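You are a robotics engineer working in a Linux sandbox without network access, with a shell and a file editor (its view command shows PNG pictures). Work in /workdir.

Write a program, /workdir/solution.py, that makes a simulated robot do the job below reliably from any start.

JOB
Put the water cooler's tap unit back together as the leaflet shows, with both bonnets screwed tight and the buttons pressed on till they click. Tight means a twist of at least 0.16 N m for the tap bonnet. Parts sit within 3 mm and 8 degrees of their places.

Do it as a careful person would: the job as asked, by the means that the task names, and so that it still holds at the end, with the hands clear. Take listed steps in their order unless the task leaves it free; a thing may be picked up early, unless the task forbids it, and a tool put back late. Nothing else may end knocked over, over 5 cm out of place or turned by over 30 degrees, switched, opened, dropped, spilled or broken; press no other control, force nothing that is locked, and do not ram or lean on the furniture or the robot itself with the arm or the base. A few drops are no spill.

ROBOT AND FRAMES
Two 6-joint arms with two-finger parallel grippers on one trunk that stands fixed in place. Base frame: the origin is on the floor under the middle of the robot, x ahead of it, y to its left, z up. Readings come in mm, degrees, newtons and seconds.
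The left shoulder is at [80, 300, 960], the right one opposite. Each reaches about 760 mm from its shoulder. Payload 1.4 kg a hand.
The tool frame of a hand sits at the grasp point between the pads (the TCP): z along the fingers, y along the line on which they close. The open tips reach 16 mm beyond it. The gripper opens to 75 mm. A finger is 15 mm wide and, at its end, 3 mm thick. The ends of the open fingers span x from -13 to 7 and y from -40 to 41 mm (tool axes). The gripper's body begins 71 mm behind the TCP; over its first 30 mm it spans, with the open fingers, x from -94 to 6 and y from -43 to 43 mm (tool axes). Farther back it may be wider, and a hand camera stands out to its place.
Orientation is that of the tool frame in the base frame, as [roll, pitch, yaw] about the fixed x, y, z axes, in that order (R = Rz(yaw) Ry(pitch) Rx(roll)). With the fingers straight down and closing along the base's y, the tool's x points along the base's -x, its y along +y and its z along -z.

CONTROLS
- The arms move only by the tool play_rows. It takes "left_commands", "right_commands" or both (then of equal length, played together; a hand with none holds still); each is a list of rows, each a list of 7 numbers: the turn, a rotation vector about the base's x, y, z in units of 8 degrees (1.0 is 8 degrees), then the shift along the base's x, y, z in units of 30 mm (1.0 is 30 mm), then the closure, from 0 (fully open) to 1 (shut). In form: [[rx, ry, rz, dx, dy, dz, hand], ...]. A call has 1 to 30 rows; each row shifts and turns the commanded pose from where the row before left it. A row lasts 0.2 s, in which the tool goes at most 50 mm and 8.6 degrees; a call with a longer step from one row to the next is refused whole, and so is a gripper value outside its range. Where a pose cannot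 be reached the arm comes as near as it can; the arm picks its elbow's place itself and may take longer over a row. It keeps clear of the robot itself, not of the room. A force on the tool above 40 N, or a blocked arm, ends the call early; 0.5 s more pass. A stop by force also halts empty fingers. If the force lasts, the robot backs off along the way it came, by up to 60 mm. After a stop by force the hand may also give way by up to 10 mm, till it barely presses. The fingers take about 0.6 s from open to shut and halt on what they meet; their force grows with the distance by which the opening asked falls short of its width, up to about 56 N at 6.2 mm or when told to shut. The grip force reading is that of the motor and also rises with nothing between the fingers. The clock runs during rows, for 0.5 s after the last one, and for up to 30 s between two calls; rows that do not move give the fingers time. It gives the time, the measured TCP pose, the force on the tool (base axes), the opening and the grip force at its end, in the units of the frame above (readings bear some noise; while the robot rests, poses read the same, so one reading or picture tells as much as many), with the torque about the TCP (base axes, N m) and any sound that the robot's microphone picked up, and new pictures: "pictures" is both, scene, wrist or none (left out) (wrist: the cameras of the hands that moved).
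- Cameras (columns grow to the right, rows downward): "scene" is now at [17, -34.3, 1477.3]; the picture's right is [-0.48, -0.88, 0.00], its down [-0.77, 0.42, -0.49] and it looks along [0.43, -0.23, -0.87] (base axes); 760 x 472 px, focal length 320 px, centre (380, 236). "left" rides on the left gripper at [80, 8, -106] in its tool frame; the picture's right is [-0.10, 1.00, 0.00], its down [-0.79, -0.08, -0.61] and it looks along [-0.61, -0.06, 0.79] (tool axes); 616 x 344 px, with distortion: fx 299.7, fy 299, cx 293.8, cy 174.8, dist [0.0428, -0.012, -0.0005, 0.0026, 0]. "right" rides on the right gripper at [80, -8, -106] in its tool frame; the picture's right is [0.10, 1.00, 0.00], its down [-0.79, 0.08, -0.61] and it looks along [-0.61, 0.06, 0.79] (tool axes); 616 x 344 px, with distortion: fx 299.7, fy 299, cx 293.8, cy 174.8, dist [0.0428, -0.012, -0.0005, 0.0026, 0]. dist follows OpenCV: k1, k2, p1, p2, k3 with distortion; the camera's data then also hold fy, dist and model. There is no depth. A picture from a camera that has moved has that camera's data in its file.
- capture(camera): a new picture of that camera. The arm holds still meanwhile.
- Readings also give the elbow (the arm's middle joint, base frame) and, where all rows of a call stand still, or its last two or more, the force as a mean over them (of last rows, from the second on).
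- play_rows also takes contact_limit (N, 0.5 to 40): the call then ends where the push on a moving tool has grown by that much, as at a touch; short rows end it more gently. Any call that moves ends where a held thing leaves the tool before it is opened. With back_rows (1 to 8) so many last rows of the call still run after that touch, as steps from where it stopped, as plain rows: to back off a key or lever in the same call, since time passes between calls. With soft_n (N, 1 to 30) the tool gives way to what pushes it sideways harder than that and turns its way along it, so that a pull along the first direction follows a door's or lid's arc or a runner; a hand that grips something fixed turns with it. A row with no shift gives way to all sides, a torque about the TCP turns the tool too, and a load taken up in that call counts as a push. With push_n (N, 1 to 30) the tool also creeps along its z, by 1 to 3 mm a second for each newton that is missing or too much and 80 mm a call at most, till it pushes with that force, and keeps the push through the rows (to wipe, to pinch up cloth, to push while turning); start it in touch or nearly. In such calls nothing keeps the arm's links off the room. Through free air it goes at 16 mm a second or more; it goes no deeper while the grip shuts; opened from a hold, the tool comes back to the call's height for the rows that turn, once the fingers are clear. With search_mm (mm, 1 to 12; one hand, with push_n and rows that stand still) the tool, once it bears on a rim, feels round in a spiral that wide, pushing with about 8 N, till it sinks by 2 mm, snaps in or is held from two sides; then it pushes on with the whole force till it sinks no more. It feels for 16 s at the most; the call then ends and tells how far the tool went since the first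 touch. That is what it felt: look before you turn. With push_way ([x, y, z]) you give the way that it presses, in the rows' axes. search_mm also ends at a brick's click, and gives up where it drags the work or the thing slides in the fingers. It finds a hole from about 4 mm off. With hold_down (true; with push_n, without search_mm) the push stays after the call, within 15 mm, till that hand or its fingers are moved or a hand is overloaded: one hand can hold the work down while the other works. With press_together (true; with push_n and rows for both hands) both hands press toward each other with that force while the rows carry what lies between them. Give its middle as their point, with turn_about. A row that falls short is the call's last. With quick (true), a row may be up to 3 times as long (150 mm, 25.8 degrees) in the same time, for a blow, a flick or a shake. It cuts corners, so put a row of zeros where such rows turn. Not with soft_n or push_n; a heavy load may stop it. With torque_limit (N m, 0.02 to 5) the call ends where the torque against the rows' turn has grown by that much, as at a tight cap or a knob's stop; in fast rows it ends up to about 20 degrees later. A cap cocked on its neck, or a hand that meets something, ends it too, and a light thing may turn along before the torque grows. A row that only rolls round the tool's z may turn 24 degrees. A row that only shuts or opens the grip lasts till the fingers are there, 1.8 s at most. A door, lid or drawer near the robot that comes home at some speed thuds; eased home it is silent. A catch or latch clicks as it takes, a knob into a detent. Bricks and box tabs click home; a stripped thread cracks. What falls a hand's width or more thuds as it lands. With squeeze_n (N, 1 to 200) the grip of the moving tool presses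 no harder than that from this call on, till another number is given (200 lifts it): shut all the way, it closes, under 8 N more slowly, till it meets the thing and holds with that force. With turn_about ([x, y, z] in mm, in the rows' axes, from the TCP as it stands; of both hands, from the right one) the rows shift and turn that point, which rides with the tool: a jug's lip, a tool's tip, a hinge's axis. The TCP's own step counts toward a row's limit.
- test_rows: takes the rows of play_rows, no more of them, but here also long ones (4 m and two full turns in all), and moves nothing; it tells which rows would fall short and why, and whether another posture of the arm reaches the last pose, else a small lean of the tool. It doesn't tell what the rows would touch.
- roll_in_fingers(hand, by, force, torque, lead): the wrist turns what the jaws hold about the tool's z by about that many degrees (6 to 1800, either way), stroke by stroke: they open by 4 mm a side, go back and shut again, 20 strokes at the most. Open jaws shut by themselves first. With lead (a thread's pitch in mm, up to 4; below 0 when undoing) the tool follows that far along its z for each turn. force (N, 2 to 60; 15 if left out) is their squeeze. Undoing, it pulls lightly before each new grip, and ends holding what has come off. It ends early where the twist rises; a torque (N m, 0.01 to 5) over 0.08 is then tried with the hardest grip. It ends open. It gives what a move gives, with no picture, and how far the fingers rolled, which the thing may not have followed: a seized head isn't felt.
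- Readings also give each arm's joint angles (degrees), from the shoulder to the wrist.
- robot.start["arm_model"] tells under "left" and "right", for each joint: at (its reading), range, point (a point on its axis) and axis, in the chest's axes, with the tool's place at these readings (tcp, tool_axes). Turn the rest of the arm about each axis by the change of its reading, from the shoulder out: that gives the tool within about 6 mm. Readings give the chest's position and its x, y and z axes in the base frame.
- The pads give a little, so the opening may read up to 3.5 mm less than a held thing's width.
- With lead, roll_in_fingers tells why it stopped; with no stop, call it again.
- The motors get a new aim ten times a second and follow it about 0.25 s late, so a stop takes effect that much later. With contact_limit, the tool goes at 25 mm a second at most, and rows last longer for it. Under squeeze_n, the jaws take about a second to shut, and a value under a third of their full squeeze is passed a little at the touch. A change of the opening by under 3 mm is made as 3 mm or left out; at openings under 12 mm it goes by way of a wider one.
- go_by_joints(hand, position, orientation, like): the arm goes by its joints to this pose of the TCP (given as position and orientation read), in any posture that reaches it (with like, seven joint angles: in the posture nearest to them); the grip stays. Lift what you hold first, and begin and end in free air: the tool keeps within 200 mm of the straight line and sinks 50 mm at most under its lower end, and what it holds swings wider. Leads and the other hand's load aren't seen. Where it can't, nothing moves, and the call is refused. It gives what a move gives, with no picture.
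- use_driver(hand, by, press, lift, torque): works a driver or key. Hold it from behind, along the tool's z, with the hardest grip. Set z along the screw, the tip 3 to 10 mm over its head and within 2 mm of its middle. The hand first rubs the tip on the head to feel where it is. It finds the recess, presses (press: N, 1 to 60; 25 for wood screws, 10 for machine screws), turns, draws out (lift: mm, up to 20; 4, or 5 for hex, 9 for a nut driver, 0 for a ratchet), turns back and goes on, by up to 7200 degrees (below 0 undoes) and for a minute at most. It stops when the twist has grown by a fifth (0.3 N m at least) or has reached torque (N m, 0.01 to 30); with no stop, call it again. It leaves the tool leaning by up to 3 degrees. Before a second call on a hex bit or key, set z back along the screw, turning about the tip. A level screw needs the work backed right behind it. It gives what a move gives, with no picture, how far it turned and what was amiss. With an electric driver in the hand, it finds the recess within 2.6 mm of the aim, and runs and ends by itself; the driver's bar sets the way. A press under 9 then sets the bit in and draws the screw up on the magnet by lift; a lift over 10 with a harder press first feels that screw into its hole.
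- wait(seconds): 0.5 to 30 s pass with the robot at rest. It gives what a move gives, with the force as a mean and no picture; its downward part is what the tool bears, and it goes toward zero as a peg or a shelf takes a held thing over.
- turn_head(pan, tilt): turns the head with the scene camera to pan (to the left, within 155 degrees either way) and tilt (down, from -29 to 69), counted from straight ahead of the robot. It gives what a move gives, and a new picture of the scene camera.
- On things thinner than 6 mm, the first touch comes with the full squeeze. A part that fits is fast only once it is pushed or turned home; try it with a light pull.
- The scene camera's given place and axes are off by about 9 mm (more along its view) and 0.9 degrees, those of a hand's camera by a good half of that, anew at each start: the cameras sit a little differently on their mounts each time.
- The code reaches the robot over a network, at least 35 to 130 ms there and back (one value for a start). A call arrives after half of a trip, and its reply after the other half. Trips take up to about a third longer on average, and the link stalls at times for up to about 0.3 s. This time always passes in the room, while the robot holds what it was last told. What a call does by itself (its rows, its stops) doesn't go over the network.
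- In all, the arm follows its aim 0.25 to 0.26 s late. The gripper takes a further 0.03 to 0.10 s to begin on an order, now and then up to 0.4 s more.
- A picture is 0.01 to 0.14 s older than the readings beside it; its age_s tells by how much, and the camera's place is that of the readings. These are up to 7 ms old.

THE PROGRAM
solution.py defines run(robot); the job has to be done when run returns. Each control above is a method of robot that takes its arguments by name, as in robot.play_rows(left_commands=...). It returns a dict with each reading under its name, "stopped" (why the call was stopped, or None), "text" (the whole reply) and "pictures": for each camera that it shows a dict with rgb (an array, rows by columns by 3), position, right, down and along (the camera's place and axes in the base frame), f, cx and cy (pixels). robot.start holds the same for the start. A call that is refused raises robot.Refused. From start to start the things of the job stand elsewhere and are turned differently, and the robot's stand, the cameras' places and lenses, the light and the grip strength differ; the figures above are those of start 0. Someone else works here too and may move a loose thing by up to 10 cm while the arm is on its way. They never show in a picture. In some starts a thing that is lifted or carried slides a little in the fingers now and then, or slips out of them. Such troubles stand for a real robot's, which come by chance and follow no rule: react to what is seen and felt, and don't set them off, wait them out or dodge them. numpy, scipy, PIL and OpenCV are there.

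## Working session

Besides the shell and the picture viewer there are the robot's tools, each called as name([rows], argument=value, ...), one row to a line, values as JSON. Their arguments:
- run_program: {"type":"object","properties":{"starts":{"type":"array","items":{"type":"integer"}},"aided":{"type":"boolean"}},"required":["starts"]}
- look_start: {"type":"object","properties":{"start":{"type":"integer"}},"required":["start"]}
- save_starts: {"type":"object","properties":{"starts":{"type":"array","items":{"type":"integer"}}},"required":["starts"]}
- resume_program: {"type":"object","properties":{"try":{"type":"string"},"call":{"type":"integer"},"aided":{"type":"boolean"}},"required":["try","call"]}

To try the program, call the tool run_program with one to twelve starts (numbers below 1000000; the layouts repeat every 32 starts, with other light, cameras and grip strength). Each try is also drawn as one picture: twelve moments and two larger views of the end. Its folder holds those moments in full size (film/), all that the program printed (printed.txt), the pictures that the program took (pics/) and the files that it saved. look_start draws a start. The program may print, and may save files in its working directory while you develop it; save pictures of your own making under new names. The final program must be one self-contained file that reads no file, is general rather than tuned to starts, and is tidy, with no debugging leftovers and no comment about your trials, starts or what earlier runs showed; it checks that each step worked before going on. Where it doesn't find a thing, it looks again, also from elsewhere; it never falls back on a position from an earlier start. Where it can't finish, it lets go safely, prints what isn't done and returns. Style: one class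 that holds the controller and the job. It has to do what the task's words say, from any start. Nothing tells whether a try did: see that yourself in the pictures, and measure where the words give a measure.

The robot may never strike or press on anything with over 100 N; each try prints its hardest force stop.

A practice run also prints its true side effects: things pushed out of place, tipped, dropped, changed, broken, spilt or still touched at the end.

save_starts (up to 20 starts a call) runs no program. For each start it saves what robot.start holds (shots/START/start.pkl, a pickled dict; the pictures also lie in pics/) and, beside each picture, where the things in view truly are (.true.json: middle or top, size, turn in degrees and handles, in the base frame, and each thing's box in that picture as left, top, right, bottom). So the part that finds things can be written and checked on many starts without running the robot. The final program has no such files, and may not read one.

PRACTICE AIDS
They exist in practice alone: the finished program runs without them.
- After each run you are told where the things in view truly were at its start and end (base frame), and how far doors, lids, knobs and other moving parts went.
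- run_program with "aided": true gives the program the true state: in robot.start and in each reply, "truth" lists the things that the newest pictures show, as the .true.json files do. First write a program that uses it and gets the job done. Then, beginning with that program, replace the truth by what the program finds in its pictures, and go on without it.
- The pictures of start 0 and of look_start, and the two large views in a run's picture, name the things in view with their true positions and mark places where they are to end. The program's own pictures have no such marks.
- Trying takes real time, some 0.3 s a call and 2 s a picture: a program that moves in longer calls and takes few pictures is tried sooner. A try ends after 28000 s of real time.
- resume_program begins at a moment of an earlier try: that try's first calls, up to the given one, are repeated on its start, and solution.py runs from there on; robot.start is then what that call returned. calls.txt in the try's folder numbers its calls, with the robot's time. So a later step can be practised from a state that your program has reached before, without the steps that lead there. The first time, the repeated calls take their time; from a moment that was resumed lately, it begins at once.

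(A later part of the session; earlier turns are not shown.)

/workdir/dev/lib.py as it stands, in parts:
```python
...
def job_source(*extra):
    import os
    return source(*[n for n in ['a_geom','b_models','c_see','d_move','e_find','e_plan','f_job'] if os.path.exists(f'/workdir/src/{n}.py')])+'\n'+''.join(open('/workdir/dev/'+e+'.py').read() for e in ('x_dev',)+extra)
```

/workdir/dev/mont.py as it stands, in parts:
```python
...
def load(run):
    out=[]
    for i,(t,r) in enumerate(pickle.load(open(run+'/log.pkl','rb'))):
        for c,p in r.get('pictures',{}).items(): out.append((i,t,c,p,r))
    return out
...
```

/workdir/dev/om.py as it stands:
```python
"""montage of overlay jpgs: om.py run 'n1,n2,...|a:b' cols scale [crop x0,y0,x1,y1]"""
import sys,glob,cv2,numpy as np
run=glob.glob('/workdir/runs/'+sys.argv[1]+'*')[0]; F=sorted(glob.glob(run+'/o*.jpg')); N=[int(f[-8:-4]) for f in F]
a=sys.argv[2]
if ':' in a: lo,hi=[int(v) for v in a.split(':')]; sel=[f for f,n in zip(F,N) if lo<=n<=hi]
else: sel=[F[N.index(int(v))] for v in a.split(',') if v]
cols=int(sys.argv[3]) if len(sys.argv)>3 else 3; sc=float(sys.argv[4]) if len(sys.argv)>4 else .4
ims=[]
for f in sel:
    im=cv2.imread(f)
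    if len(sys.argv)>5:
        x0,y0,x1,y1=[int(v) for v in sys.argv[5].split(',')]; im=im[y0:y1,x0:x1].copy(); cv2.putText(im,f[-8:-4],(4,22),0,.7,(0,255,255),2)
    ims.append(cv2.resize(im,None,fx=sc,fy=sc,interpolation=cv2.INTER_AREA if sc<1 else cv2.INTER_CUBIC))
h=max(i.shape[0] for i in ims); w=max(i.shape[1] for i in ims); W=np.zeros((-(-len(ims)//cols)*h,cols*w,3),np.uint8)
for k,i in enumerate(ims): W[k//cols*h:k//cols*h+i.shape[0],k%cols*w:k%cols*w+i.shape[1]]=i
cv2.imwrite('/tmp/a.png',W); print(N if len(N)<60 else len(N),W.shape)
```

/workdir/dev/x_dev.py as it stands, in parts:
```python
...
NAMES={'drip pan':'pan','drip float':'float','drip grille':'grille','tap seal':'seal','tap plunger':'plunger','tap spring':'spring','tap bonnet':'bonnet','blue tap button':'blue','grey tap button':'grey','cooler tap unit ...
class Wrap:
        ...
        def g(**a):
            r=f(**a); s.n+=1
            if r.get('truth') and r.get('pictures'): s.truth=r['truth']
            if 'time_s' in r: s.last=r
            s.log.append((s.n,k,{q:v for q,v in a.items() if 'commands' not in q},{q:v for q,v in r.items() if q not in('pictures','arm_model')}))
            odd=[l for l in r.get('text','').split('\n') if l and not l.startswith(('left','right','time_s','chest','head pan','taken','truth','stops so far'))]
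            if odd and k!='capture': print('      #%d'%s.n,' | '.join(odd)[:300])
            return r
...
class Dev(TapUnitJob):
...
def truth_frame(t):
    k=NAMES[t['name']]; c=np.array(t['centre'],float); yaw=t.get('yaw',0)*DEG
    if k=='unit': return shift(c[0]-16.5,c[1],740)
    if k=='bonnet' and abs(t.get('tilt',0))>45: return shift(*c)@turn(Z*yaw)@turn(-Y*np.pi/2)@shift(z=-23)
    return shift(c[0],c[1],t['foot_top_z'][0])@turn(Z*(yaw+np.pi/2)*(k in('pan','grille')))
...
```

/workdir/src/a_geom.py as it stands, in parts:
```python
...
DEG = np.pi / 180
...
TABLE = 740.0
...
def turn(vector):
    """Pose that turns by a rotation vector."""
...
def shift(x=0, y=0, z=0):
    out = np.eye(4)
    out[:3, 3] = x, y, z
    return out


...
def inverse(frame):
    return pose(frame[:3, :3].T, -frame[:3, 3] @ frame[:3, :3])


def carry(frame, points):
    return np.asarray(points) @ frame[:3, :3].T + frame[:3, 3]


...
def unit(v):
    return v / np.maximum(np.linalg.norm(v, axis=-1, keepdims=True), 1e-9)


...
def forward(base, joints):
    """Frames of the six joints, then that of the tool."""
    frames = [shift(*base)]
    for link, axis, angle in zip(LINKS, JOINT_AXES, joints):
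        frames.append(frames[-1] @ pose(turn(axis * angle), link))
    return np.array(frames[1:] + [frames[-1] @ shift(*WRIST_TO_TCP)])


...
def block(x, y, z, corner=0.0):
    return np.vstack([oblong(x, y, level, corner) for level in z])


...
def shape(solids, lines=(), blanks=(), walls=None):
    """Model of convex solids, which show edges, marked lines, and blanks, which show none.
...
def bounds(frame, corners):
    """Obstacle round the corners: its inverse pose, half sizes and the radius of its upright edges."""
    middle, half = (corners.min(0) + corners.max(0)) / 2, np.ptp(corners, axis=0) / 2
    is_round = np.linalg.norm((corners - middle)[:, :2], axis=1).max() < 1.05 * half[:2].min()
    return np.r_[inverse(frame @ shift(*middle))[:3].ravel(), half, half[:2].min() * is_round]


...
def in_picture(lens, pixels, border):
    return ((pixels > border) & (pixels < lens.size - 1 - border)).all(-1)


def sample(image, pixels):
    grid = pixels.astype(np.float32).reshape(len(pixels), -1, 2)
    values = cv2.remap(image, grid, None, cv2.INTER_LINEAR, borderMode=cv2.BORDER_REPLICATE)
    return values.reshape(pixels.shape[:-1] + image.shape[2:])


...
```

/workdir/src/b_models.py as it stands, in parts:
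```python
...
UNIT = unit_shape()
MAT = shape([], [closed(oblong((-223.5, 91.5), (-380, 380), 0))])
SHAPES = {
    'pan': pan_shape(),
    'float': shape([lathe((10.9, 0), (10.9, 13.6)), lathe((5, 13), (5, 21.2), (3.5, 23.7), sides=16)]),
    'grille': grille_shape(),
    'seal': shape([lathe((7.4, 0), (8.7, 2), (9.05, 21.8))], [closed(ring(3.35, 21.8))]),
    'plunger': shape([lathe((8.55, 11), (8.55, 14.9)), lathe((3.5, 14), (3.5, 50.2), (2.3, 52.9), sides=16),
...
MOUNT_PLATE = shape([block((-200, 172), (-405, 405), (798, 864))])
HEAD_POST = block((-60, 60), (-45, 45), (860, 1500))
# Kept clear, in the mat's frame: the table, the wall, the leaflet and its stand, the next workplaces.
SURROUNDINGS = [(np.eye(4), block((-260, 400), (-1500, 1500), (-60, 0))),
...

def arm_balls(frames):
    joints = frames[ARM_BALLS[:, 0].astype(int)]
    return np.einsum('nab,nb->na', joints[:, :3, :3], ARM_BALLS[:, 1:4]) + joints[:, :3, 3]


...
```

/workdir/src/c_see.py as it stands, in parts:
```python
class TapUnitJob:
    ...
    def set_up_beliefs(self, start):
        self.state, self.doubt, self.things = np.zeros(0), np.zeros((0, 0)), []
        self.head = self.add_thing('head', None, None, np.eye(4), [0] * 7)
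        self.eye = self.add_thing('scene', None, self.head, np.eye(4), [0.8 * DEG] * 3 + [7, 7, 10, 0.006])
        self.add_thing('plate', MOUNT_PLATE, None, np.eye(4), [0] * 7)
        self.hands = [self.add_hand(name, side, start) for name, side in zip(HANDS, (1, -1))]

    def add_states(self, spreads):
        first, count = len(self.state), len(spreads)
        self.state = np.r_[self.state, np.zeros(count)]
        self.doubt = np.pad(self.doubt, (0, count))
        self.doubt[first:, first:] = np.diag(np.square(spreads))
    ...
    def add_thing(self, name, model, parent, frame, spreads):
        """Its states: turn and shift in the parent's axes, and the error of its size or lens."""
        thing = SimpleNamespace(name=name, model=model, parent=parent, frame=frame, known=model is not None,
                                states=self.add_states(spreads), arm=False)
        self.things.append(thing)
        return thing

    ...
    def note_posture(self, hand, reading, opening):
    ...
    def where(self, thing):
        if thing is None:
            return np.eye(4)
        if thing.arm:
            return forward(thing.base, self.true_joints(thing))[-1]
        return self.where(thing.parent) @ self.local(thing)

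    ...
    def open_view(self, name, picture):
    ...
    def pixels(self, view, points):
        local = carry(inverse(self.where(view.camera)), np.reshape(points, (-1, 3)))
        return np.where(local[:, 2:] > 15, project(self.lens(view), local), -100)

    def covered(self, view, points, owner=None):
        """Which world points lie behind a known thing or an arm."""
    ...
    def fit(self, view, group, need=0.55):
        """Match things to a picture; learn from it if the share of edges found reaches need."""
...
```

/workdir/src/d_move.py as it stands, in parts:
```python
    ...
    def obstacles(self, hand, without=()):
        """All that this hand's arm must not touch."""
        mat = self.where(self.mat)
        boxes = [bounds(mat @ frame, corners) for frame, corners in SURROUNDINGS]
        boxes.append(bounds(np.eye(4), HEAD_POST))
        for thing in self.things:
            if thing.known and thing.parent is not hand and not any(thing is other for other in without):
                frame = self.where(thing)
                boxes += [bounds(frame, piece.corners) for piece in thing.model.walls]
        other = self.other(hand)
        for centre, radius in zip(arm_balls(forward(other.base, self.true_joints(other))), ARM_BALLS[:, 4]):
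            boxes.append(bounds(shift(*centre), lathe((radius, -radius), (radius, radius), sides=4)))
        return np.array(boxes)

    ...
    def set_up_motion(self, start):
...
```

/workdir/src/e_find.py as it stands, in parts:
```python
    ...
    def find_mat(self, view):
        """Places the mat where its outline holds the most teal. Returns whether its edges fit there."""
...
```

run_program(starts=[0,4,7,10,18,26,29,31], aided=true)

```text
start 0: the program ran to its end; ended at 51 s after 25 calls; force stops 0; side effects: none; picture: runs/022_start0/film.png
truly, at the start (base frame, mm): tap seal middle [565.0, 106.0, 751.0], turned -132.0 degrees; tap plunger middle [505.0, 157.0, 766.0], turned -169.0 degrees; tap spring middle [456.0, 158.0, 748.0], turned -100.0 degrees; tap seal middle [406.0, -385.0, 751.0], turned 129.0 degrees; tap plunger middle [372.0, -343.0, 766.0], turned 73.0 degrees; tap spring middle [500.0, -284.0, 748.0], turned -3.0 degrees; drip pan middle [452.0, 33.0, 752.0], turned 54.0 degrees; drip float middle [507.0, -236.0, 752.0], turned 45.0 degrees; drip grille middle [435.0, -225.0, 755.0], turned -90.0 degrees; tap bonnet middle [652.0, 32.0, 757.0], turned -96.0 degrees; blue tap button middle [605.0, 199.0, 748.0], turned -157.0 degrees; tap bonnet middle [651.0, -333.0, 757.0], turned -178.0 degrees; grey tap button middle [530.0, -377.0, 748.0], turned 10.0 degrees; yellow lead middle [318.0, 425.0, 743.0]; yellow plug middle [439.0, 377.0, 745.0], turned -90.0 degrees; cup tube middle [458.0, -615.0, 805.0], turned -90.0 degrees
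truly, at the end (base frame, mm): tap seal middle [565.0, 106.0, 751.0], turned -132.0 degrees; tap plunger middle [505.0, 157.0, 766.0], turned -169.0 degrees; tap spring middle [456.0, 158.0, 748.0], turned -100.0 degrees; tap seal middle [406.0, -385.0, 751.0], turned 129.0 degrees; tap plunger middle [372.0, -343.0, 766.0], turned 73.0 degrees; tap spring middle [500.0, -284.0, 748.0], turned -3.0 degrees; drip pan middle [452.0, 33.0, 752.0], turned 54.0 degrees; drip float middle [507.0, -236.0, 752.0], turned 45.0 degrees; drip grille middle [435.0, -225.0, 755.0], turned -90.0 degrees; tap bonnet middle [652.0, 32.0, 757.0], turned -96.0 degrees; blue tap button middle [605.0, 199.0, 748.0], turned -157.0 degrees; tap bonnet middle [651.0, -333.0, 757.0], turned -178.0 degrees; grey tap button middle [530.0, -377.0, 748.0], turned 10.0 degrees; yellow lead middle [318.0, 425.0, 743.0]; cup tube middle [458.0, -615.0, 805.0], turned -90.0 degrees; yellow plug middle [439.0, 473.0, 745.0], turned -90.0 degrees
[True, True]
scene True unit:0.87
CHECKPOINT survey call 25 t 51.2
9026.70030426979 9047.186849117279 3.413331029

start 4: the program ran to its end; ended at 45 s after 23 calls; force stops 0; side effects: none; picture: runs/022_start4/film.png
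truly, at the start (base frame, mm): tap seal middle [478.0, 256.0, 751.0], turned -165.0 degrees; tap plunger middle [594.0, 126.0, 766.0], turned -175.0 degrees; tap spring middle [687.0, 296.0, 748.0], turned -109.0 degrees; tap seal middle [477.0, -241.0, 751.0], turned -98.0 degrees; tap plunger middle [372.0, -50.0, 766.0], turned -142.0 degrees; tap spring middle [558.0, -337.0, 748.0], turned 134.0 degrees; drip pan middle [428.0, 107.0, 752.0], turned 63.0 degrees; drip float middle [508.0, -362.0, 752.0], turned -90.0 degrees; drip grille middle [435.0, -125.0, 755.0], turned -90.0 degrees; tap bonnet middle [561.0, 210.0, 757.0], turned 167.0 degrees; blue tap button middle [752.0, 217.0, 748.0], turned 32.0 degrees; tap bonnet middle [604.0, -180.0, 757.0], turned -79.0 degrees; grey tap button middle [700.0, -254.0, 748.0], turned -9.0 degrees; yellow lead middle [318.0, 525.0, 743.0]; cup tube middle [458.0, -515.0, 805.0], turned -90.0 degrees; yellow plug middle [439.0, 477.0, 745.0], turned -90.0 degrees
truly, at the end (base frame, mm): tap seal middle [478.0, 256.0, 751.0], turned -165.0 degrees; tap plunger middle [594.0, 126.0, 766.0], turned -175.0 degrees; tap spring middle [687.0, 296.0, 748.0], turned -109.0 degrees; tap seal middle [477.0, -241.0, 751.0], turned -98.0 degrees; tap plunger middle [372.0, -50.0, 766.0], turned -142.0 degrees; tap spring middle [558.0, -337.0, 748.0], turned 134.0 degrees; drip pan middle [428.0, 107.0, 752.0], turned 63.0 degrees; drip float middle [508.0, -362.0, 752.0], turned -90.0 degrees; drip grille middle [435.0, -125.0, 755.0], turned -90.0 degrees; tap bonnet middle [561.0, 210.0, 757.0], turned 167.0 degrees; blue tap button middle [752.0, 217.0, 748.0], turned 32.0 degrees; tap bonnet middle [604.0,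 -180.0, 757.0], turned -79.0 degrees; grey tap button middle [700.0, -254.0, 748.0], turned -9.0 degrees; cup tube middle [458.0, -515.0, 805.0], turned -90.0 degrees; yellow lead middle [318.0, 525.0, 743.0]; yellow plug middle [439.0, 477.0, 745.0], turned -90.0 degrees
[True, True]
scene True unit:0.89
CHECKPOINT survey call 23 t 44.9
9027.683181524277 9047.314492940903 3.41054338

start 7: the program ran to its end; ended at 73 s after 25 calls; force stops 0; side effects: none; picture: runs/022_start7/film.png
truly, at the start (base frame, mm): tap seal middle [282.0, 137.0, 751.0], turned -93.0 degrees; tap plunger middle [284.0, 66.0, 766.0], turned -11.0 degrees; tap spring middle [308.0, 2.0, 748.0], turned 158.0 degrees; tap seal middle [258.0, -328.0, 751.0], turned 96.0 degrees; tap plunger middle [472.0, -152.0, 766.0], turned 60.0 degrees; tap spring middle [380.0, -349.0, 748.0], turned 129.0 degrees; drip pan middle [208.0, 64.0, 752.0], turned -85.0 degrees; drip float middle [306.0, -385.0, 752.0], turned 165.0 degrees; drip grille middle [236.0, -125.0, 755.0], turned -87.0 degrees; tap bonnet middle [390.0, 302.0, 757.0], turned -164.0 degrees; blue tap button middle [314.0, 239.0, 748.0], turned -27.0 degrees; tap bonnet middle [526.0, -268.0, 757.0], turned -66.0 degrees; grey tap button middle [424.0, -277.0, 748.0], turned 78.0 degrees; cooler tap unit middle [410.0, -20.0, 829.0], turned -90.0 degrees; tap unit leaflet middle [594.0, -20.0, 973.0], turned -90.0 degrees; cup tube middle [258.0, -515.0, 805.0], turned -90.0 degrees
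truly, at the end (base frame, mm): tap seal middle [282.0, 137.0, 751.0], turned -93.0 degrees; tap plunger middle [284.0, 66.0, 766.0], turned -11.0 degrees; tap spring middle [308.0, 2.0, 748.0], turned 158.0 degrees; tap seal middle [258.0, -328.0, 751.0], turned 96.0 degrees; tap plunger middle [472.0, -152.0, 766.0], turned 60.0 degrees; tap spring middle [380.0, -349.0, 748.0], turned 129.0 degrees; drip pan middle [208.0, 64.0, 752.0], turned -85.0 degrees; drip float middle [306.0, -385.0, 752.0], turned 165.0 degrees; drip grille middle [236.0, -125.0, 755.0], turned -87.0 degrees; tap bonnet middle [390.0, 302.0, 757.0], turned -164.0 degrees; blue tap button middle [314.0, 239.0, 748.0], turned -27.0 degrees; tap bonnet middle [526.0, -268.0, 757.0], turned -66.0 degrees; grey tap button middle [424.0, -277.0, 748.0], turned 78.0 degrees; cup tube middle [258.0, -515.0, 805.0], turned -90.0 degrees; cup tube middle [402.0, -515.0, 805.0], turned -90.0 degrees; yellow plug middle [239.0, 477.0, 745.0], turned -90.0 degrees
[True, True]
scene True unit:0.83
CHECKPOINT survey call 25 t 73.4
9037.852947235107 9067.169724225998 3.607792218

start 10: the program ran to its end; ended at 71 s after 25 calls; force stops 0; side effects: none; picture: runs/022_start10/film.png
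truly, at the start (base frame, mm): tap seal middle [310.0, 221.0, 751.0], turned 165.0 degrees; tap plunger middle [504.0, 214.0, 766.0], turned 139.0 degrees; tap spring middle [366.0, -206.0, 748.0], turned 85.0 degrees; tap seal middle [341.0, -369.0, 751.0], turned -155.0 degrees; tap plunger middle [402.0, -209.0, 766.0], turned -92.0 degrees; tap spring middle [468.0, -263.0, 748.0], turned 135.0 degrees; drip pan middle [247.0, 64.0, 752.0], turned 88.0 degrees; drip float middle [368.0, -164.0, 752.0], turned 80.0 degrees; drip grille middle [229.0, -125.0, 755.0], turned -90.0 degrees; tap bonnet middle [236.0, 237.0, 757.0], turned -80.0 degrees; blue tap button middle [397.0, 232.0, 748.0], turned 26.0 degrees; tap bonnet middle [211.0, -354.0, 757.0], turned 16.0 degrees; cooler tap unit middle [410.0, -20.0, 829.0], turned -90.0 degrees; tap unit leaflet middle [594.0, -20.0, 973.0], turned -90.0 degrees; yellow plug middle [239.0, 477.0, 745.0], turned -90.0 degrees
truly, at the end (base frame, mm): tap seal middle [310.0, 221.0, 751.0], turned 165.0 degrees; tap plunger middle [504.0, 214.0, 766.0], turned 139.0 degrees; tap spring middle [366.0, -206.0, 748.0], turned 85.0 degrees; tap seal middle [341.0, -369.0, 751.0], turned -155.0 degrees; tap plunger middle [402.0, -209.0, 766.0], turned -92.0 degrees; tap spring middle [468.0, -263.0, 748.0], turned 135.0 degrees; drip pan middle [247.0, 64.0, 752.0], turned 88.0 degrees; drip float middle [368.0, -164.0, 752.0], turned 80.0 degrees; drip grille middle [229.0, -125.0, 755.0], turned -90.0 degrees; tap bonnet middle [236.0, 237.0, 757.0], turned -80.0 degrees; blue tap button middle [397.0, 232.0, 748.0], turned 26.0 degrees; tap bonnet middle [211.0, -354.0, 757.0], turned 16.0 degrees; cup tube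 middle [258.0, -515.0, 805.0], turned -90.0 degrees; cup tube middle [402.0, -515.0, 805.0], turned -90.0 degrees; yellow plug middle [239.0, 477.0, 745.0], turned -90.0 degrees; yellow plug middle [239.0, 573.0, 745.0], turned -90.0 degrees
[True, True]
scene True unit:0.83
CHECKPOINT survey call 25 t 70.5
9038.878832578659 9066.19166302681 3.584144537

start 18: the program ran to its end; ended at 52 s after 25 calls; force stops 0; side effects: none; picture: runs/022_start18/film.png
truly, at the start (base frame, mm): tap seal middle [459.0, -100.0, 751.0], turned -96.0 degrees; tap plunger middle [513.0, 49.0, 766.0], turned -160.0 degrees; tap spring middle [591.0, 147.0, 748.0], turned -70.0 degrees; tap seal middle [459.0, -436.0, 751.0], turned -33.0 degrees; tap plunger middle [463.0, -384.0, 766.0], turned 177.0 degrees; tap spring middle [454.0, -532.0, 748.0], turned -124.0 degrees; drip pan middle [417.0, 40.0, 752.0], turned 91.0 degrees; drip float middle [520.0, -335.0, 752.0], turned 85.0 degrees; drip grille middle [385.0, -225.0, 755.0], turned -90.0 degrees; tap bonnet middle [600.0, 60.0, 757.0], turned 139.0 degrees; blue tap button middle [539.0, 155.0, 748.0], turned -111.0 degrees; grey tap button middle [472.0, -311.0, 748.0], turned -159.0 degrees; yellow plug middle [389.0, 377.0, 745.0], turned -90.0 degrees; yellow lead middle [268.0, 425.0, 743.0]; yellow plug middle [389.0, 473.0, 745.0], turned -90.0 degrees; green plug middle [387.0, 537.0, 745.0], turned -90.0 degrees
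truly, at the end (base frame, mm): tap seal middle [459.0, -100.0, 751.0], turned -96.0 degrees; tap plunger middle [513.0, 49.0, 766.0], turned -160.0 degrees; tap spring middle [591.0, 147.0, 748.0], turned -70.0 degrees; tap seal middle [459.0, -436.0, 751.0], turned -33.0 degrees; tap plunger middle [463.0, -384.0, 766.0], turned 177.0 degrees; tap spring middle [454.0, -532.0, 748.0], turned -124.0 degrees; drip pan middle [417.0, 40.0, 752.0], turned 91.0 degrees; drip float middle [520.0, -335.0, 752.0], turned 85.0 degrees; drip grille middle [385.0, -225.0, 755.0], turned -90.0 degrees; tap bonnet middle [600.0, 60.0, 757.0], turned 139.0 degrees; blue tap button middle [539.0, 155.0, 748.0], turned -111.0 degrees; tap bonnet middle [575.0, -437.0, 757.0], turned 122.0 degrees; grey tap button middle [472.0, -311.0, 748.0], turned -159.0 degrees; cup tube middle [408.0, -615.0, 805.0], turned -90.0 degrees; yellow lead middle [268.0, 425.0, 743.0]; yellow plug middle [389.0, 473.0, 745.0], turned -90.0 degrees
[True, True]
scene True unit:0.88
CHECKPOINT survey call 25 t 52.0
9026.623358726501 9047.422337532043 3.338934589

start 26: the program ran to its end; ended at 70 s after 25 calls; force stops 0; side effects: none; picture: runs/022_start26/film.png
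truly, at the start (base frame, mm): tap seal middle [310.0, -157.0, 751.0], turned -164.0 degrees; tap plunger middle [286.0, 224.0, 766.0], turned -40.0 degrees; tap spring middle [338.0, 110.0, 748.0], turned -25.0 degrees; tap seal middle [285.0, -254.0, 751.0], turned 163.0 degrees; tap plunger middle [303.0, -347.0, 766.0], turned -123.0 degrees; tap spring middle [364.0, -168.0, 748.0], turned -155.0 degrees; drip pan middle [213.0, 96.0, 752.0], turned -88.0 degrees; drip float middle [398.0, -253.0, 752.0], turned -96.0 degrees; drip grille middle [235.0, -125.0, 755.0], turned -90.0 degrees; tap bonnet middle [503.0, 222.0, 757.0], turned 7.0 degrees; blue tap button middle [399.0, 233.0, 748.0], turned 160.0 degrees; tap bonnet middle [452.0, -411.0, 757.0], turned -175.0 degrees; grey tap button middle [475.0, -222.0, 748.0], turned 134.0 degrees; cooler tap unit middle [410.0, -20.0, 829.0], turned -90.0 degrees; tap unit leaflet middle [594.0, -20.0, 973.0], turned -90.0 degrees; cup tube middle [258.0, -515.0, 805.0], turned -90.0 degrees
truly, at the end (base frame, mm): tap seal middle [310.0, -157.0, 751.0], turned -164.0 degrees; tap plunger middle [286.0, 224.0, 766.0], turned -40.0 degrees; tap spring middle [338.0, 110.0, 748.0], turned -25.0 degrees; tap seal middle [285.0, -254.0, 751.0], turned 163.0 degrees; tap plunger middle [303.0, -347.0, 766.0], turned -123.0 degrees; tap spring middle [364.0, -168.0, 748.0], turned -155.0 degrees; drip pan middle [213.0, 96.0, 752.0], turned -88.0 degrees; drip float middle [398.0, -253.0, 752.0], turned -96.0 degrees; drip grille middle [235.0, -125.0, 755.0], turned -90.0 degrees; tap bonnet middle [503.0, 222.0, 757.0], turned 7.0 degrees; blue tap button middle [399.0, 233.0, 748.0], turned 160.0 degrees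; tap bonnet middle [452.0, -411.0, 757.0], turned -175.0 degrees; grey tap button middle [475.0, -222.0, 748.0], turned 134.0 degrees; cup tube middle [258.0, -515.0, 805.0], turned -90.0 degrees; cup tube middle [402.0, -515.0, 805.0], turned -90.0 degrees; yellow plug middle [239.0, 477.0, 745.0], turned -90.0 degrees
[True, True]
scene True unit:0.86
CHECKPOINT survey call 25 t 70.2
9037.260953426361 9064.741816997528 3.601641639

start 29: the program ran to its end; ended at 59 s after 25 calls; force stops 0; side effects: none; picture: runs/022_start29/film.png
truly, at the start (base frame, mm): tap seal middle [548.0, 243.0, 751.0], turned 8.0 degrees; tap plunger middle [416.0, 423.0, 766.0], turned -51.0 degrees; tap spring middle [634.0, 356.0, 748.0], turned 62.0 degrees; tap seal middle [370.0, -162.0, 751.0], turned 160.0 degrees; tap plunger middle [629.0, -212.0, 766.0], turned 163.0 degrees; tap spring middle [410.0, -37.0, 748.0], turned 130.0 degrees; drip pan middle [307.0, 189.0, 752.0], turned -83.0 degrees; drip float middle [549.0, -309.0, 752.0], turned 20.0 degrees; drip grille middle [339.0, -24.0, 755.0], turned -88.0 degrees; tap bonnet middle [564.0, 360.0, 757.0], turned -146.0 degrees; blue tap button middle [395.0, 160.0, 748.0], turned 116.0 degrees; tap bonnet middle [437.0, -213.0, 757.0], turned 59.0 degrees; grey tap button middle [308.0, -288.0, 748.0], turned 151.0 degrees; cooler tap unit middle [510.0, 80.0, 829.0], turned -90.0 degrees; cup tube middle [358.0, -415.0, 805.0], turned -90.0 degrees; tap unit leaflet middle [694.0, 80.0, 973.0], turned -90.0 degrees
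truly, at the end (base frame, mm): tap seal middle [548.0, 243.0, 751.0], turned 8.0 degrees; tap plunger middle [416.0, 423.0, 766.0], turned -51.0 degrees; tap spring middle [634.0, 356.0, 748.0], turned 62.0 degrees; tap seal middle [370.0, -162.0, 751.0], turned 160.0 degrees; tap plunger middle [629.0, -212.0, 766.0], turned 163.0 degrees; tap spring middle [410.0, -37.0, 748.0], turned 130.0 degrees; drip pan middle [307.0, 189.0, 752.0], turned -83.0 degrees; drip float middle [549.0, -309.0, 752.0], turned 20.0 degrees; drip grille middle [339.0, -24.0, 755.0], turned -88.0 degrees; tap bonnet middle [564.0, 360.0, 757.0], turned -146.0 degrees; blue tap button middle [395.0, 160.0, 748.0], turned 116.0 degrees; tap bonnet middle [437.0, -213.0, 757.0], turned 59.0 degrees; grey tap button middle [308.0, -288.0, 748.0], turned 151.0 degrees; cup tube middle [358.0, -415.0, 805.0], turned -90.0 degrees; yellow plug middle [339.0, 577.0, 745.0], turned -90.0 degrees; cup tube middle [502.0, -415.0, 805.0], turned -90.0 degrees
[True, True]
scene True unit:0.91
CHECKPOINT survey call 25 t 59.4
9026.17748951912 9049.084120512009 3.38307296

start 31: the program ran to its end; ended at 58 s after 25 calls; force stops 0; side effects: none; picture: runs/022_start31/film.png
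truly, at the start (base frame, mm): tap seal middle [446.0, -135.0, 751.0], turned -152.0 degrees; tap plunger middle [411.0, 117.0, 766.0], turned 0.0 degrees; tap spring middle [324.0, 67.0, 748.0], turned 21.0 degrees; tap seal middle [582.0, -490.0, 751.0], turned -151.0 degrees; tap plunger middle [626.0, -335.0, 766.0], turned -118.0 degrees; tap spring middle [479.0, -362.0, 748.0], turned -1.0 degrees; drip pan middle [398.0, -3.0, 752.0], turned -88.0 degrees; drip float middle [355.0, -364.0, 752.0], turned 93.0 degrees; drip grille middle [385.0, -225.0, 755.0], turned -90.0 degrees; tap bonnet middle [552.0, 81.0, 757.0], turned -112.0 degrees; blue tap button middle [558.0, 12.0, 748.0], turned -86.0 degrees; tap bonnet middle [550.0, -322.0, 757.0], turned 92.0 degrees; grey tap button middle [408.0, -346.0, 748.0], turned 80.0 degrees; yellow plug middle [389.0, 377.0, 745.0], turned -90.0 degrees; yellow lead middle [268.0, 425.0, 743.0]; yellow plug middle [389.0, 473.0, 745.0], turned -90.0 degrees
truly, at the end (base frame, mm): tap seal middle [446.0, -135.0, 751.0], turned -152.0 degrees; tap plunger middle [411.0, 117.0, 766.0], turned 0.0 degrees; tap spring middle [324.0, 67.0, 748.0], turned 21.0 degrees; tap seal middle [582.0, -490.0, 751.0], turned -151.0 degrees; tap plunger middle [626.0, -335.0, 766.0], turned -118.0 degrees; tap spring middle [479.0, -362.0, 748.0], turned -1.0 degrees; drip pan middle [398.0, -3.0, 752.0], turned -88.0 degrees; drip float middle [355.0, -364.0, 752.0], turned 93.0 degrees; drip grille middle [385.0, -225.0, 755.0], turned -90.0 degrees; tap bonnet middle [552.0, 81.0, 757.0], turned -112.0 degrees; blue tap button middle [558.0, 12.0, 748.0], turned -86.0 degrees; tap bonnet middle [550.0, -322.0, 757.0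], turned 92.0 degrees; grey tap button middle [408.0, -346.0, 748.0], turned 80.0 degrees; cup tube middle [408.0, -615.0, 805.0], turned -90.0 degrees; yellow lead middle [268.0, 425.0, 743.0]; yellow plug middle [389.0, 473.0, 745.0], turned -90.0 degrees
[True, True]
scene True unit:0.89
CHECKPOINT survey call 25 t 57.8
9037.577746391296 9063.274723768234 3.58455224
```

```bash
cd /workdir; cat runs/022_start7/survey.txt | sed 's/np.float64//g' | cut -c1-150
```

```text
('left', -60, 60, True, array([ 0.55, -0.56, -0.62]), 300, [0.9675925925925926, 0.8190045248868778])
('left', -150, 120, True, array([ 0.1 , -0.18, -0.98]), 300, [0.9720930232558139, 0.9122807017543859])
('left', -130, 300, True, array([ 0.06, -0.05, -1.  ]), 300, [0.9674418604651163, 0.8155339805825242])
('left', 70, 290, True, array([ 0.3 , -0.15, -0.94]), 300, [0.9627906976744186, 0.967948717948718])
('left', 0, 130, True, array([ 0.65, -0.43, -0.62]), 300, [0.9767441860465116, 0.8741721854304636])
('right', -60, 60, True, array([ 0.57,  0.53, -0.62]), 300, [0.9574468085106383, 0.798469387755102])
('right', -150, 120, True, array([ 0.03,  0.07, -1.  ]), 300, [0.9655172413793104, 0.9547738693467337])
('right', -130, 300, True, array([ 0.07,  0.05, -1.  ]), 300, [0.9870689655172413, 0.9888888888888889])
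('right', 70, 290, True, array([ 0.34,  0.04, -0.94]), 300, [0.9870689655172413, 0.9571428571428572])
('right', 0, 130, True, array([ 0.69,  0.37, -0.62]), 300, [0.978448275862069, 0.8846153846153846])
```

```bash
cd /workdir
rm -f /tmp/a.png; python3 dev/om.py 022_start4 0:30 3 0.42
```

```text
[1, 3, 5, 7, 9, 11, 14, 16, 18, 20, 22] (1584, 1914, 3)
```

View /tmp/a.png

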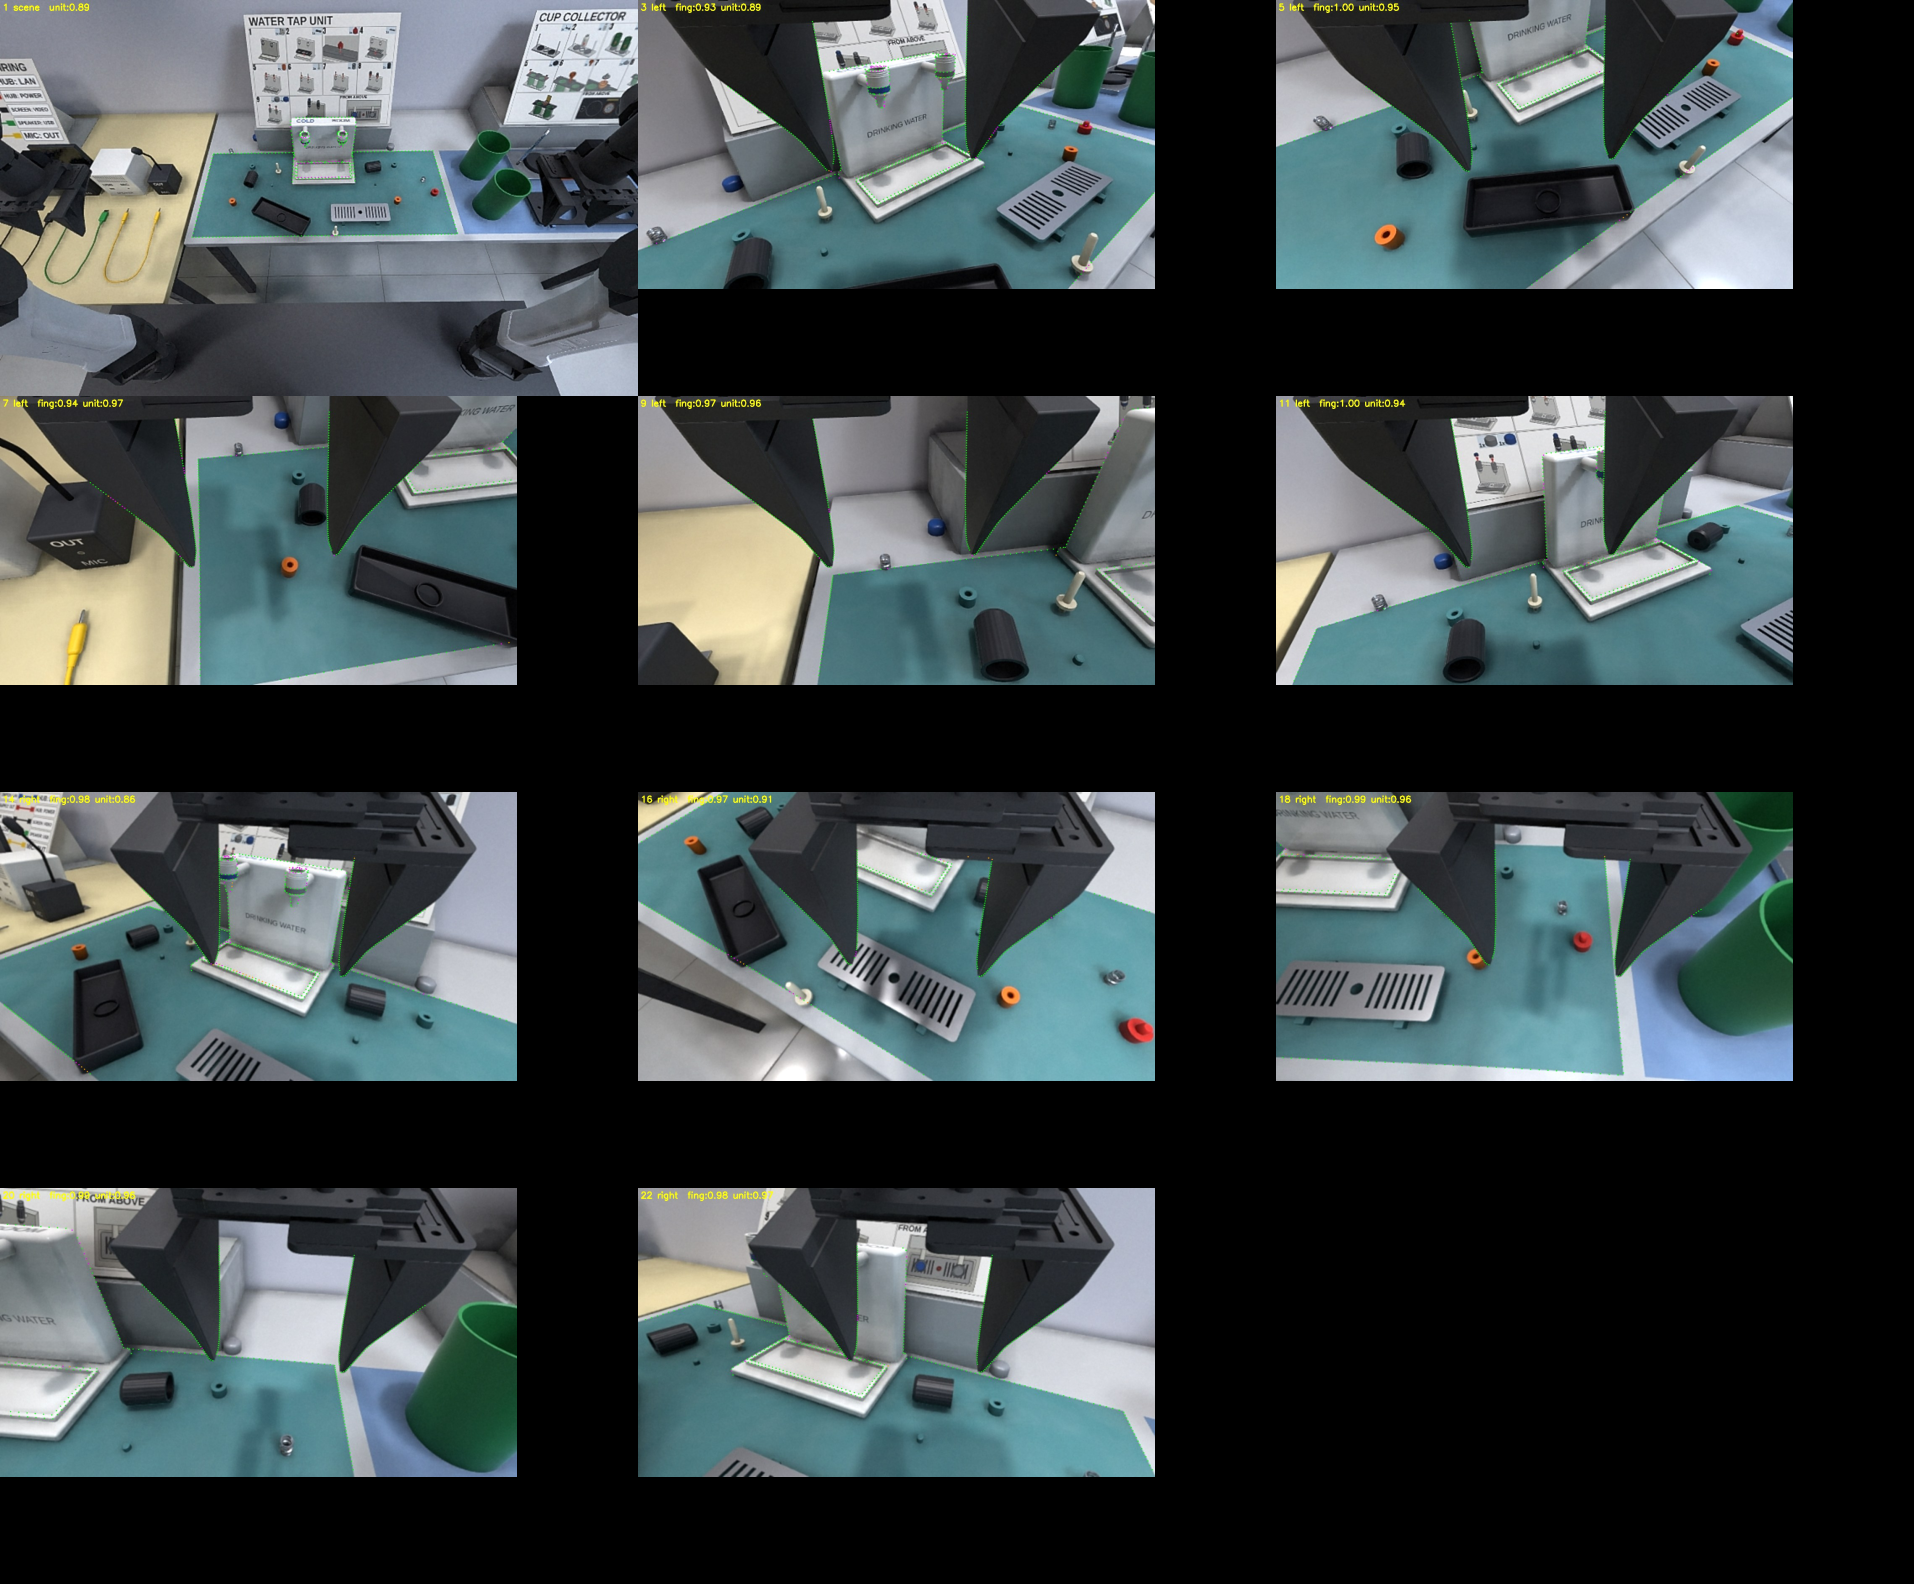

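```bash
cd /workdir; python3 - <<'EOF'
p='/workdir/src/b_models.py'; s=open(p).read()
a=s.index("# Kept clear, in the mat's frame"); b=s.index("def arm_balls")
s=s[:a]+'''TABLE_TOP = block((-260, 400), (-1500, 1500), (-60, 0))
# Kept clear, in the mat's frame: the wall, the leaflet and its stand, the next workplaces.
SURROUNDINGS = [(np.eye(4), block((285, 400), (-1500, 1500), (0, 900))),
                (np.eye(4), block((100, 300), (-213, 213), (0, 100))),
                (shift(98, 0, 100) @ turn(Y * 29 * DEG), block((0, 120), (-214, 214), (0, 306))),
                (np.eye(4), block((-110, 60), (455, 1200), (0, 205))),
                (np.eye(4), block((-260, 300), (440, 1200), (0, 15))),
                (np.eye(4), block((-260, 58), (-1200, -447), (0, 135))),
                (np.eye(4), block((90, 300), (-1200, -490), (0, 400)))]


'''+s[b:]
open(p,'w').write(s)
p='/workdir/src/d_move.py'; s=open(p).read()
s=s.replace('''        mat = self.where(self.mat)
        boxes = [bounds(mat @ frame, corners) for frame, corners in SURROUNDINGS]
        boxes.append(bounds(np.eye(4), HEAD_POST))
''','''        boxes = [bounds(self.where(self.mat), TABLE_TOP), bounds(np.eye(4), HEAD_POST)]
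''')
open(p,'w').write(s)
p='/workdir/src/c_see.py'; s=open(p).read()
s=s.replace('''        self.add_thing('plate', MOUNT_PLATE, None, np.eye(4), [0] * 7)
''','''        self.add_thing('plate', MOUNT_PLATE, None, np.eye(4), [0] * 7)
        self.mat = self.add_thing('mat', MAT, None, shift(390, 0, TABLE), [0] * 7)
        self.unit = self.add_thing('unit', UNIT, self.mat, np.eye(4), [0] * 7)
        for frame, corners in SURROUNDINGS:
            self.things.append(SimpleNamespace(name='room', model=shape([corners]), parent=self.mat, frame=frame,
                                               known=True, states=self.head.states, arm=False))
''')
open(p,'w').write(s)
EOF
cat > dev/surv.py <<'EOF'
import glob,re
def truth_of(n):
    blk=open('/workdir/all_starts.txt').read().split('== ')[n%32+1].split('\n')[1:]; T=[]
    for l in blk:
        if '[' not in l: continue
        name=l[:l.index('[')].strip(); v=[float(x) for x in re.findall(r'-?\d+\.?\d*',l[l.index('['):])]
        if name in NAMES: T.append(dict(name=name,centre=v[:3],yaw=v[6],tilt=v[7],foot_top_z=v[8:10]))
    U=[t for t in T if t['name']=='cooler tap unit']; g=[t for t in T if t['name']=='drip grille']
    O=truth_frame(U[0]) if U else shift(g[0]['centre'][0]+158.5,g[0]['centre'][1]+105,740)
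    return O,[(NAMES[t['name']],inverse(O)@truth_frame(t)) for t in T if t['name']!='cooler tap unit']
def survey_views(d):
    """replays the pictures of a survey run through a fresh job"""
    n=int(d.split('start')[-1]); F=sorted(glob.glob(d+'/v*.pkl')); D=[pickle.load(open(f,'rb')) for f in F]
    old=pickle.loads(D[0]['job']); st={'pictures':{}}
    for h in old['hands']:
        T=forward(h.base,h.joints)[-1]; C=T@h.mount; st[h.name+'_position']=T[:3,3]; st[h.name+'_orientation']=Rotation.from_matrix(T[:3,:3]).as_euler('xyz',degrees=True); st[h.name+'_opening']=75
        st['pictures'][h.name]=dict(position=C[:3,3],right=C[:3,0],down=C[:3,1],along=C[:3,2])
    class R: start=st; Refused=Exception
    j=Dev(); j.robot=Wrap(R); j.set_up_beliefs(st); j.set_up_motion(st); j.flush=lambda *a:0; j.freeze=None
    def gen():
        for e in D:
            for h,o in zip(j.hands,pickle.loads(e['job'])['hands']): j.note_posture(h,forward(o.base,o.joints)[-1],o.opening)
            v=j.open_view(e['name'],e['picture'])
            if e['name']=='scene': j.find_mat(v)
            else: j.fit(v,v.camera.parent.fingers); j.fit(v,[j.unit,j.mat],.45)
            yield v
    return j,gen(),truth_of(n)
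EOF
cat > /tmp/t.py <<'EOF'
import sys; sys.path.insert(0,'/workdir/dev')
from lib import *
exec(job_source('surv'))
ims=[]; stats={}
for d in sorted(glob.glob('/workdir/runs/022_*')):
    j,views,(O,T)=survey_views(d); acc=0; W=0
    x,y=np.mgrid[220:-260:-1.6,440:-440:-1.6]
    for v in views:
        M=j.where(j.mat); P=carry(M,np.dstack([x,y,0*x+6]).reshape(-1,3)); px=j.pixels(v,P).reshape(*x.shape,2)
        c=P.reshape(*x.shape,3)[::4,::4]; free=~j.covered(v,c.reshape(-1,3)).reshape(c.shape[:2]); free=cv2.resize(cv2.erode(free.astype(np.uint8),np.ones((3,3))),x.shape[::-1],interpolation=0)>0
        free&=in_picture(v.given,px,2); im=sample(np.log(v.rgb.astype(np.float32)+6),px)
        on=free&(x<85)&(x>-220)&(abs(y)<375); ref=np.median(im[on],0); eye=j.where(v.camera)[:3,3]
        ray=(P-eye).reshape(*x.shape,3); r=np.linalg.norm(ray,axis=2); w=(free*(ray[...,2]/r)**4/r**2)[...,None]
        acc=acc+w*(im-ref); W=W+w
        stats.setdefault('ref',[]).append(ref)
        for k,F in T:
            kind='button' if k in('blue','grey') else k; m=SHAPES[kind]; pts={'pan':[[a,b,20] for a in(-20,0,20) for b in(-60,-30,30,60)],'grille':[[a,b,9] for a in(-24,24) for b in(-60,-30,0,30,60)],'plunger':[[0,0,z] for z in(14,20,30,40,48)]}.get(kind)
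            if pts is None: pts=m.middle+(m.corners-m.middle)*.55
            Q=carry(M@F,pts); u=j.pixels(v,Q)
            if in_picture(v.given,u,4).all() and not j.covered(v,Q).any(): stats.setdefault(k,[]).append(sample(np.log(v.rgb.astype(np.float32)+6),u).mean(0)-ref)
        t=free&(x>100)&(x<200)&(abs(y)>260)&(abs(y)<380)
        if t.sum()>500: stats.setdefault('table',[]).append(np.median(im[t],0)-ref)
    ims.append(np.clip(np.exp(acc/(W+1e-12)+np.log([50,100,100]))-6,0,255).astype(np.uint8))
cv2.imwrite('/tmp/a.png',np.vstack([np.hstack(ims[k:k+2]) for k in range(0,8,2)])[...,::-1])
A=np.array([[1/3,1/3,1/3],[1,-1,0],[-.5,-.5,1]])
for k,s in stats.items(): s=np.array(s)@A.T; print(k,len(s),np.median(s,0),np.percentile(s,5,axis=0),np.percentile(s,95,axis=0))
EOF
export OMP_NUM_THREADS=1 OPENBLAS_NUM_THREADS=1; rm -f /tmp/a.png; time python3 /tmp/t.py
```

```text
ref 88 [ 4.44 -0.37  0.19] [ 4.26 -0.41  0.12] [ 4.66 -0.33  0.27]
blue 48 [-0.24 -0.1   0.58] [-0.59 -0.16  0.46] [ 0.08 -0.    0.62]
float 39 [-0.66  1.66 -0.95] [-0.89  1.14 -1.02] [-0.13  1.76 -0.63]
grille 28 [ 0.28  0.36 -0.18] [-0.    0.29 -0.22] [ 0.8   0.38 -0.08]
pan 25 [-1.12  0.37 -0.15] [-1.47  0.32 -0.2 ] [-0.56  0.38 -0.09]
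grey 33 [ 0.24  0.35 -0.16] [-0.03  0.26 -0.18] [ 0.45  0.38 -0.12]
bonnet 71 [-0.88  0.33 -0.14] [-1.33  0.25 -0.17] [-0.38  0.37 -0.09]
plunger 74 [ 0.18  0.38 -0.34] [-0.13  0.33 -0.39] [ 0.4   0.42 -0.24]
seal 81 [-0.74  0.97 -1.33] [-1.09  0.6  -1.46] [-0.21  1.19 -0.81]
spring 85 [-0.18  0.26 -0.11] [-0.44  0.15 -0.19] [ 0.18  0.36 -0.04]
table 68 [ 0.55  0.38 -0.21] [ 0.32  0.34 -0.23] [ 0.66  0.4  -0.18]
real	0m26.704s
user	0m26.012s
sys	0m0.590s
```

View /tmp/a.png

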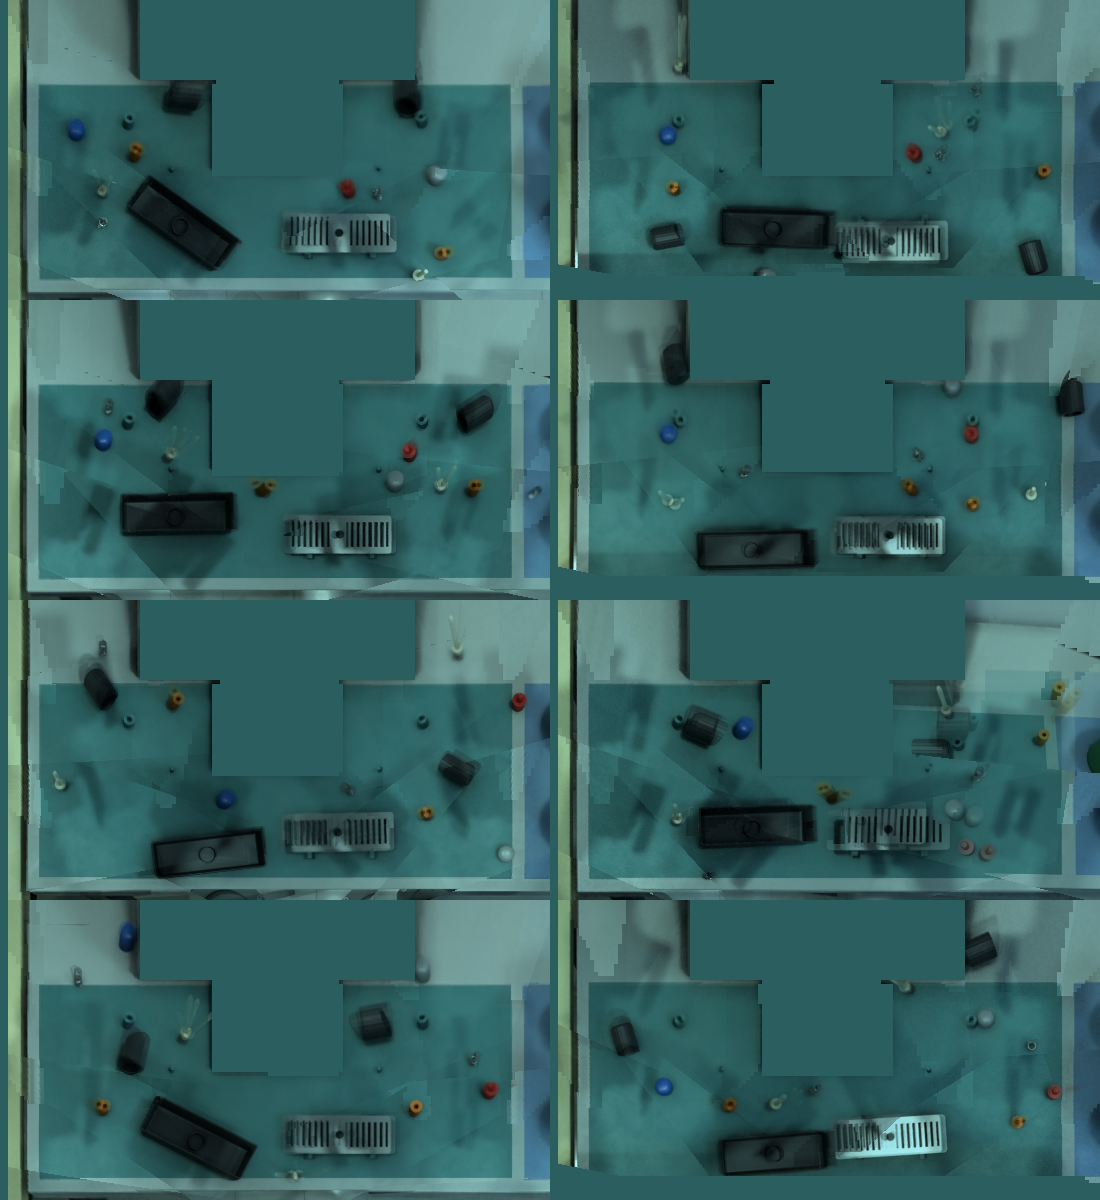

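```bash
cd /workdir; for d in runs/022_*; do echo $d $(sed 's/np.float64//g' $d/survey.txt | sed 's/.*, \([0-9.]\{1,4\}\|None\)[0-9]*\])/\1/' | tr '\n' ' '); done; rm -f /tmp/a.png; python3 dev/om.py 022_start31 14:30 3 0.42
```

```text
runs/022_start0 0.86 0.96 0.94 0.91 0.86 0.56 0.66 0.78 0.55 0.48
runs/022_start10 0.81 0.88 0.95 0.97 0.83 0.79 0.94 0.99 0.82 0.87
runs/022_start18 0.90 0.93 0.97 0.94 0.83 0.90 0.98 0.97 0.94 0.91
runs/022_start26 0.85 0.53 0.70 0.97 0.85 0.85 0.89 0.82 0.89 0.87
runs/022_start29 0.85 0.71 0.84 0.96 0.89 0.84 0.89 0.95 0.96 0.88
runs/022_start31 0.90 0.96 0.94 0.95 0.89 0.49 0.62 0.6 0.18 0.51
runs/022_start4 0.89 0.95 0.97 0.95 0.94 0.85 0.91 0.96 0.95 0.96
runs/022_start7 0.81 0.91 0.81 0.96 0.87 0.79 0.95 0.98 0.95 0.88
[3, 5, 7, 9, 11, 13, 16, 18, 20, 22, 24] (578, 1551, 3)
```

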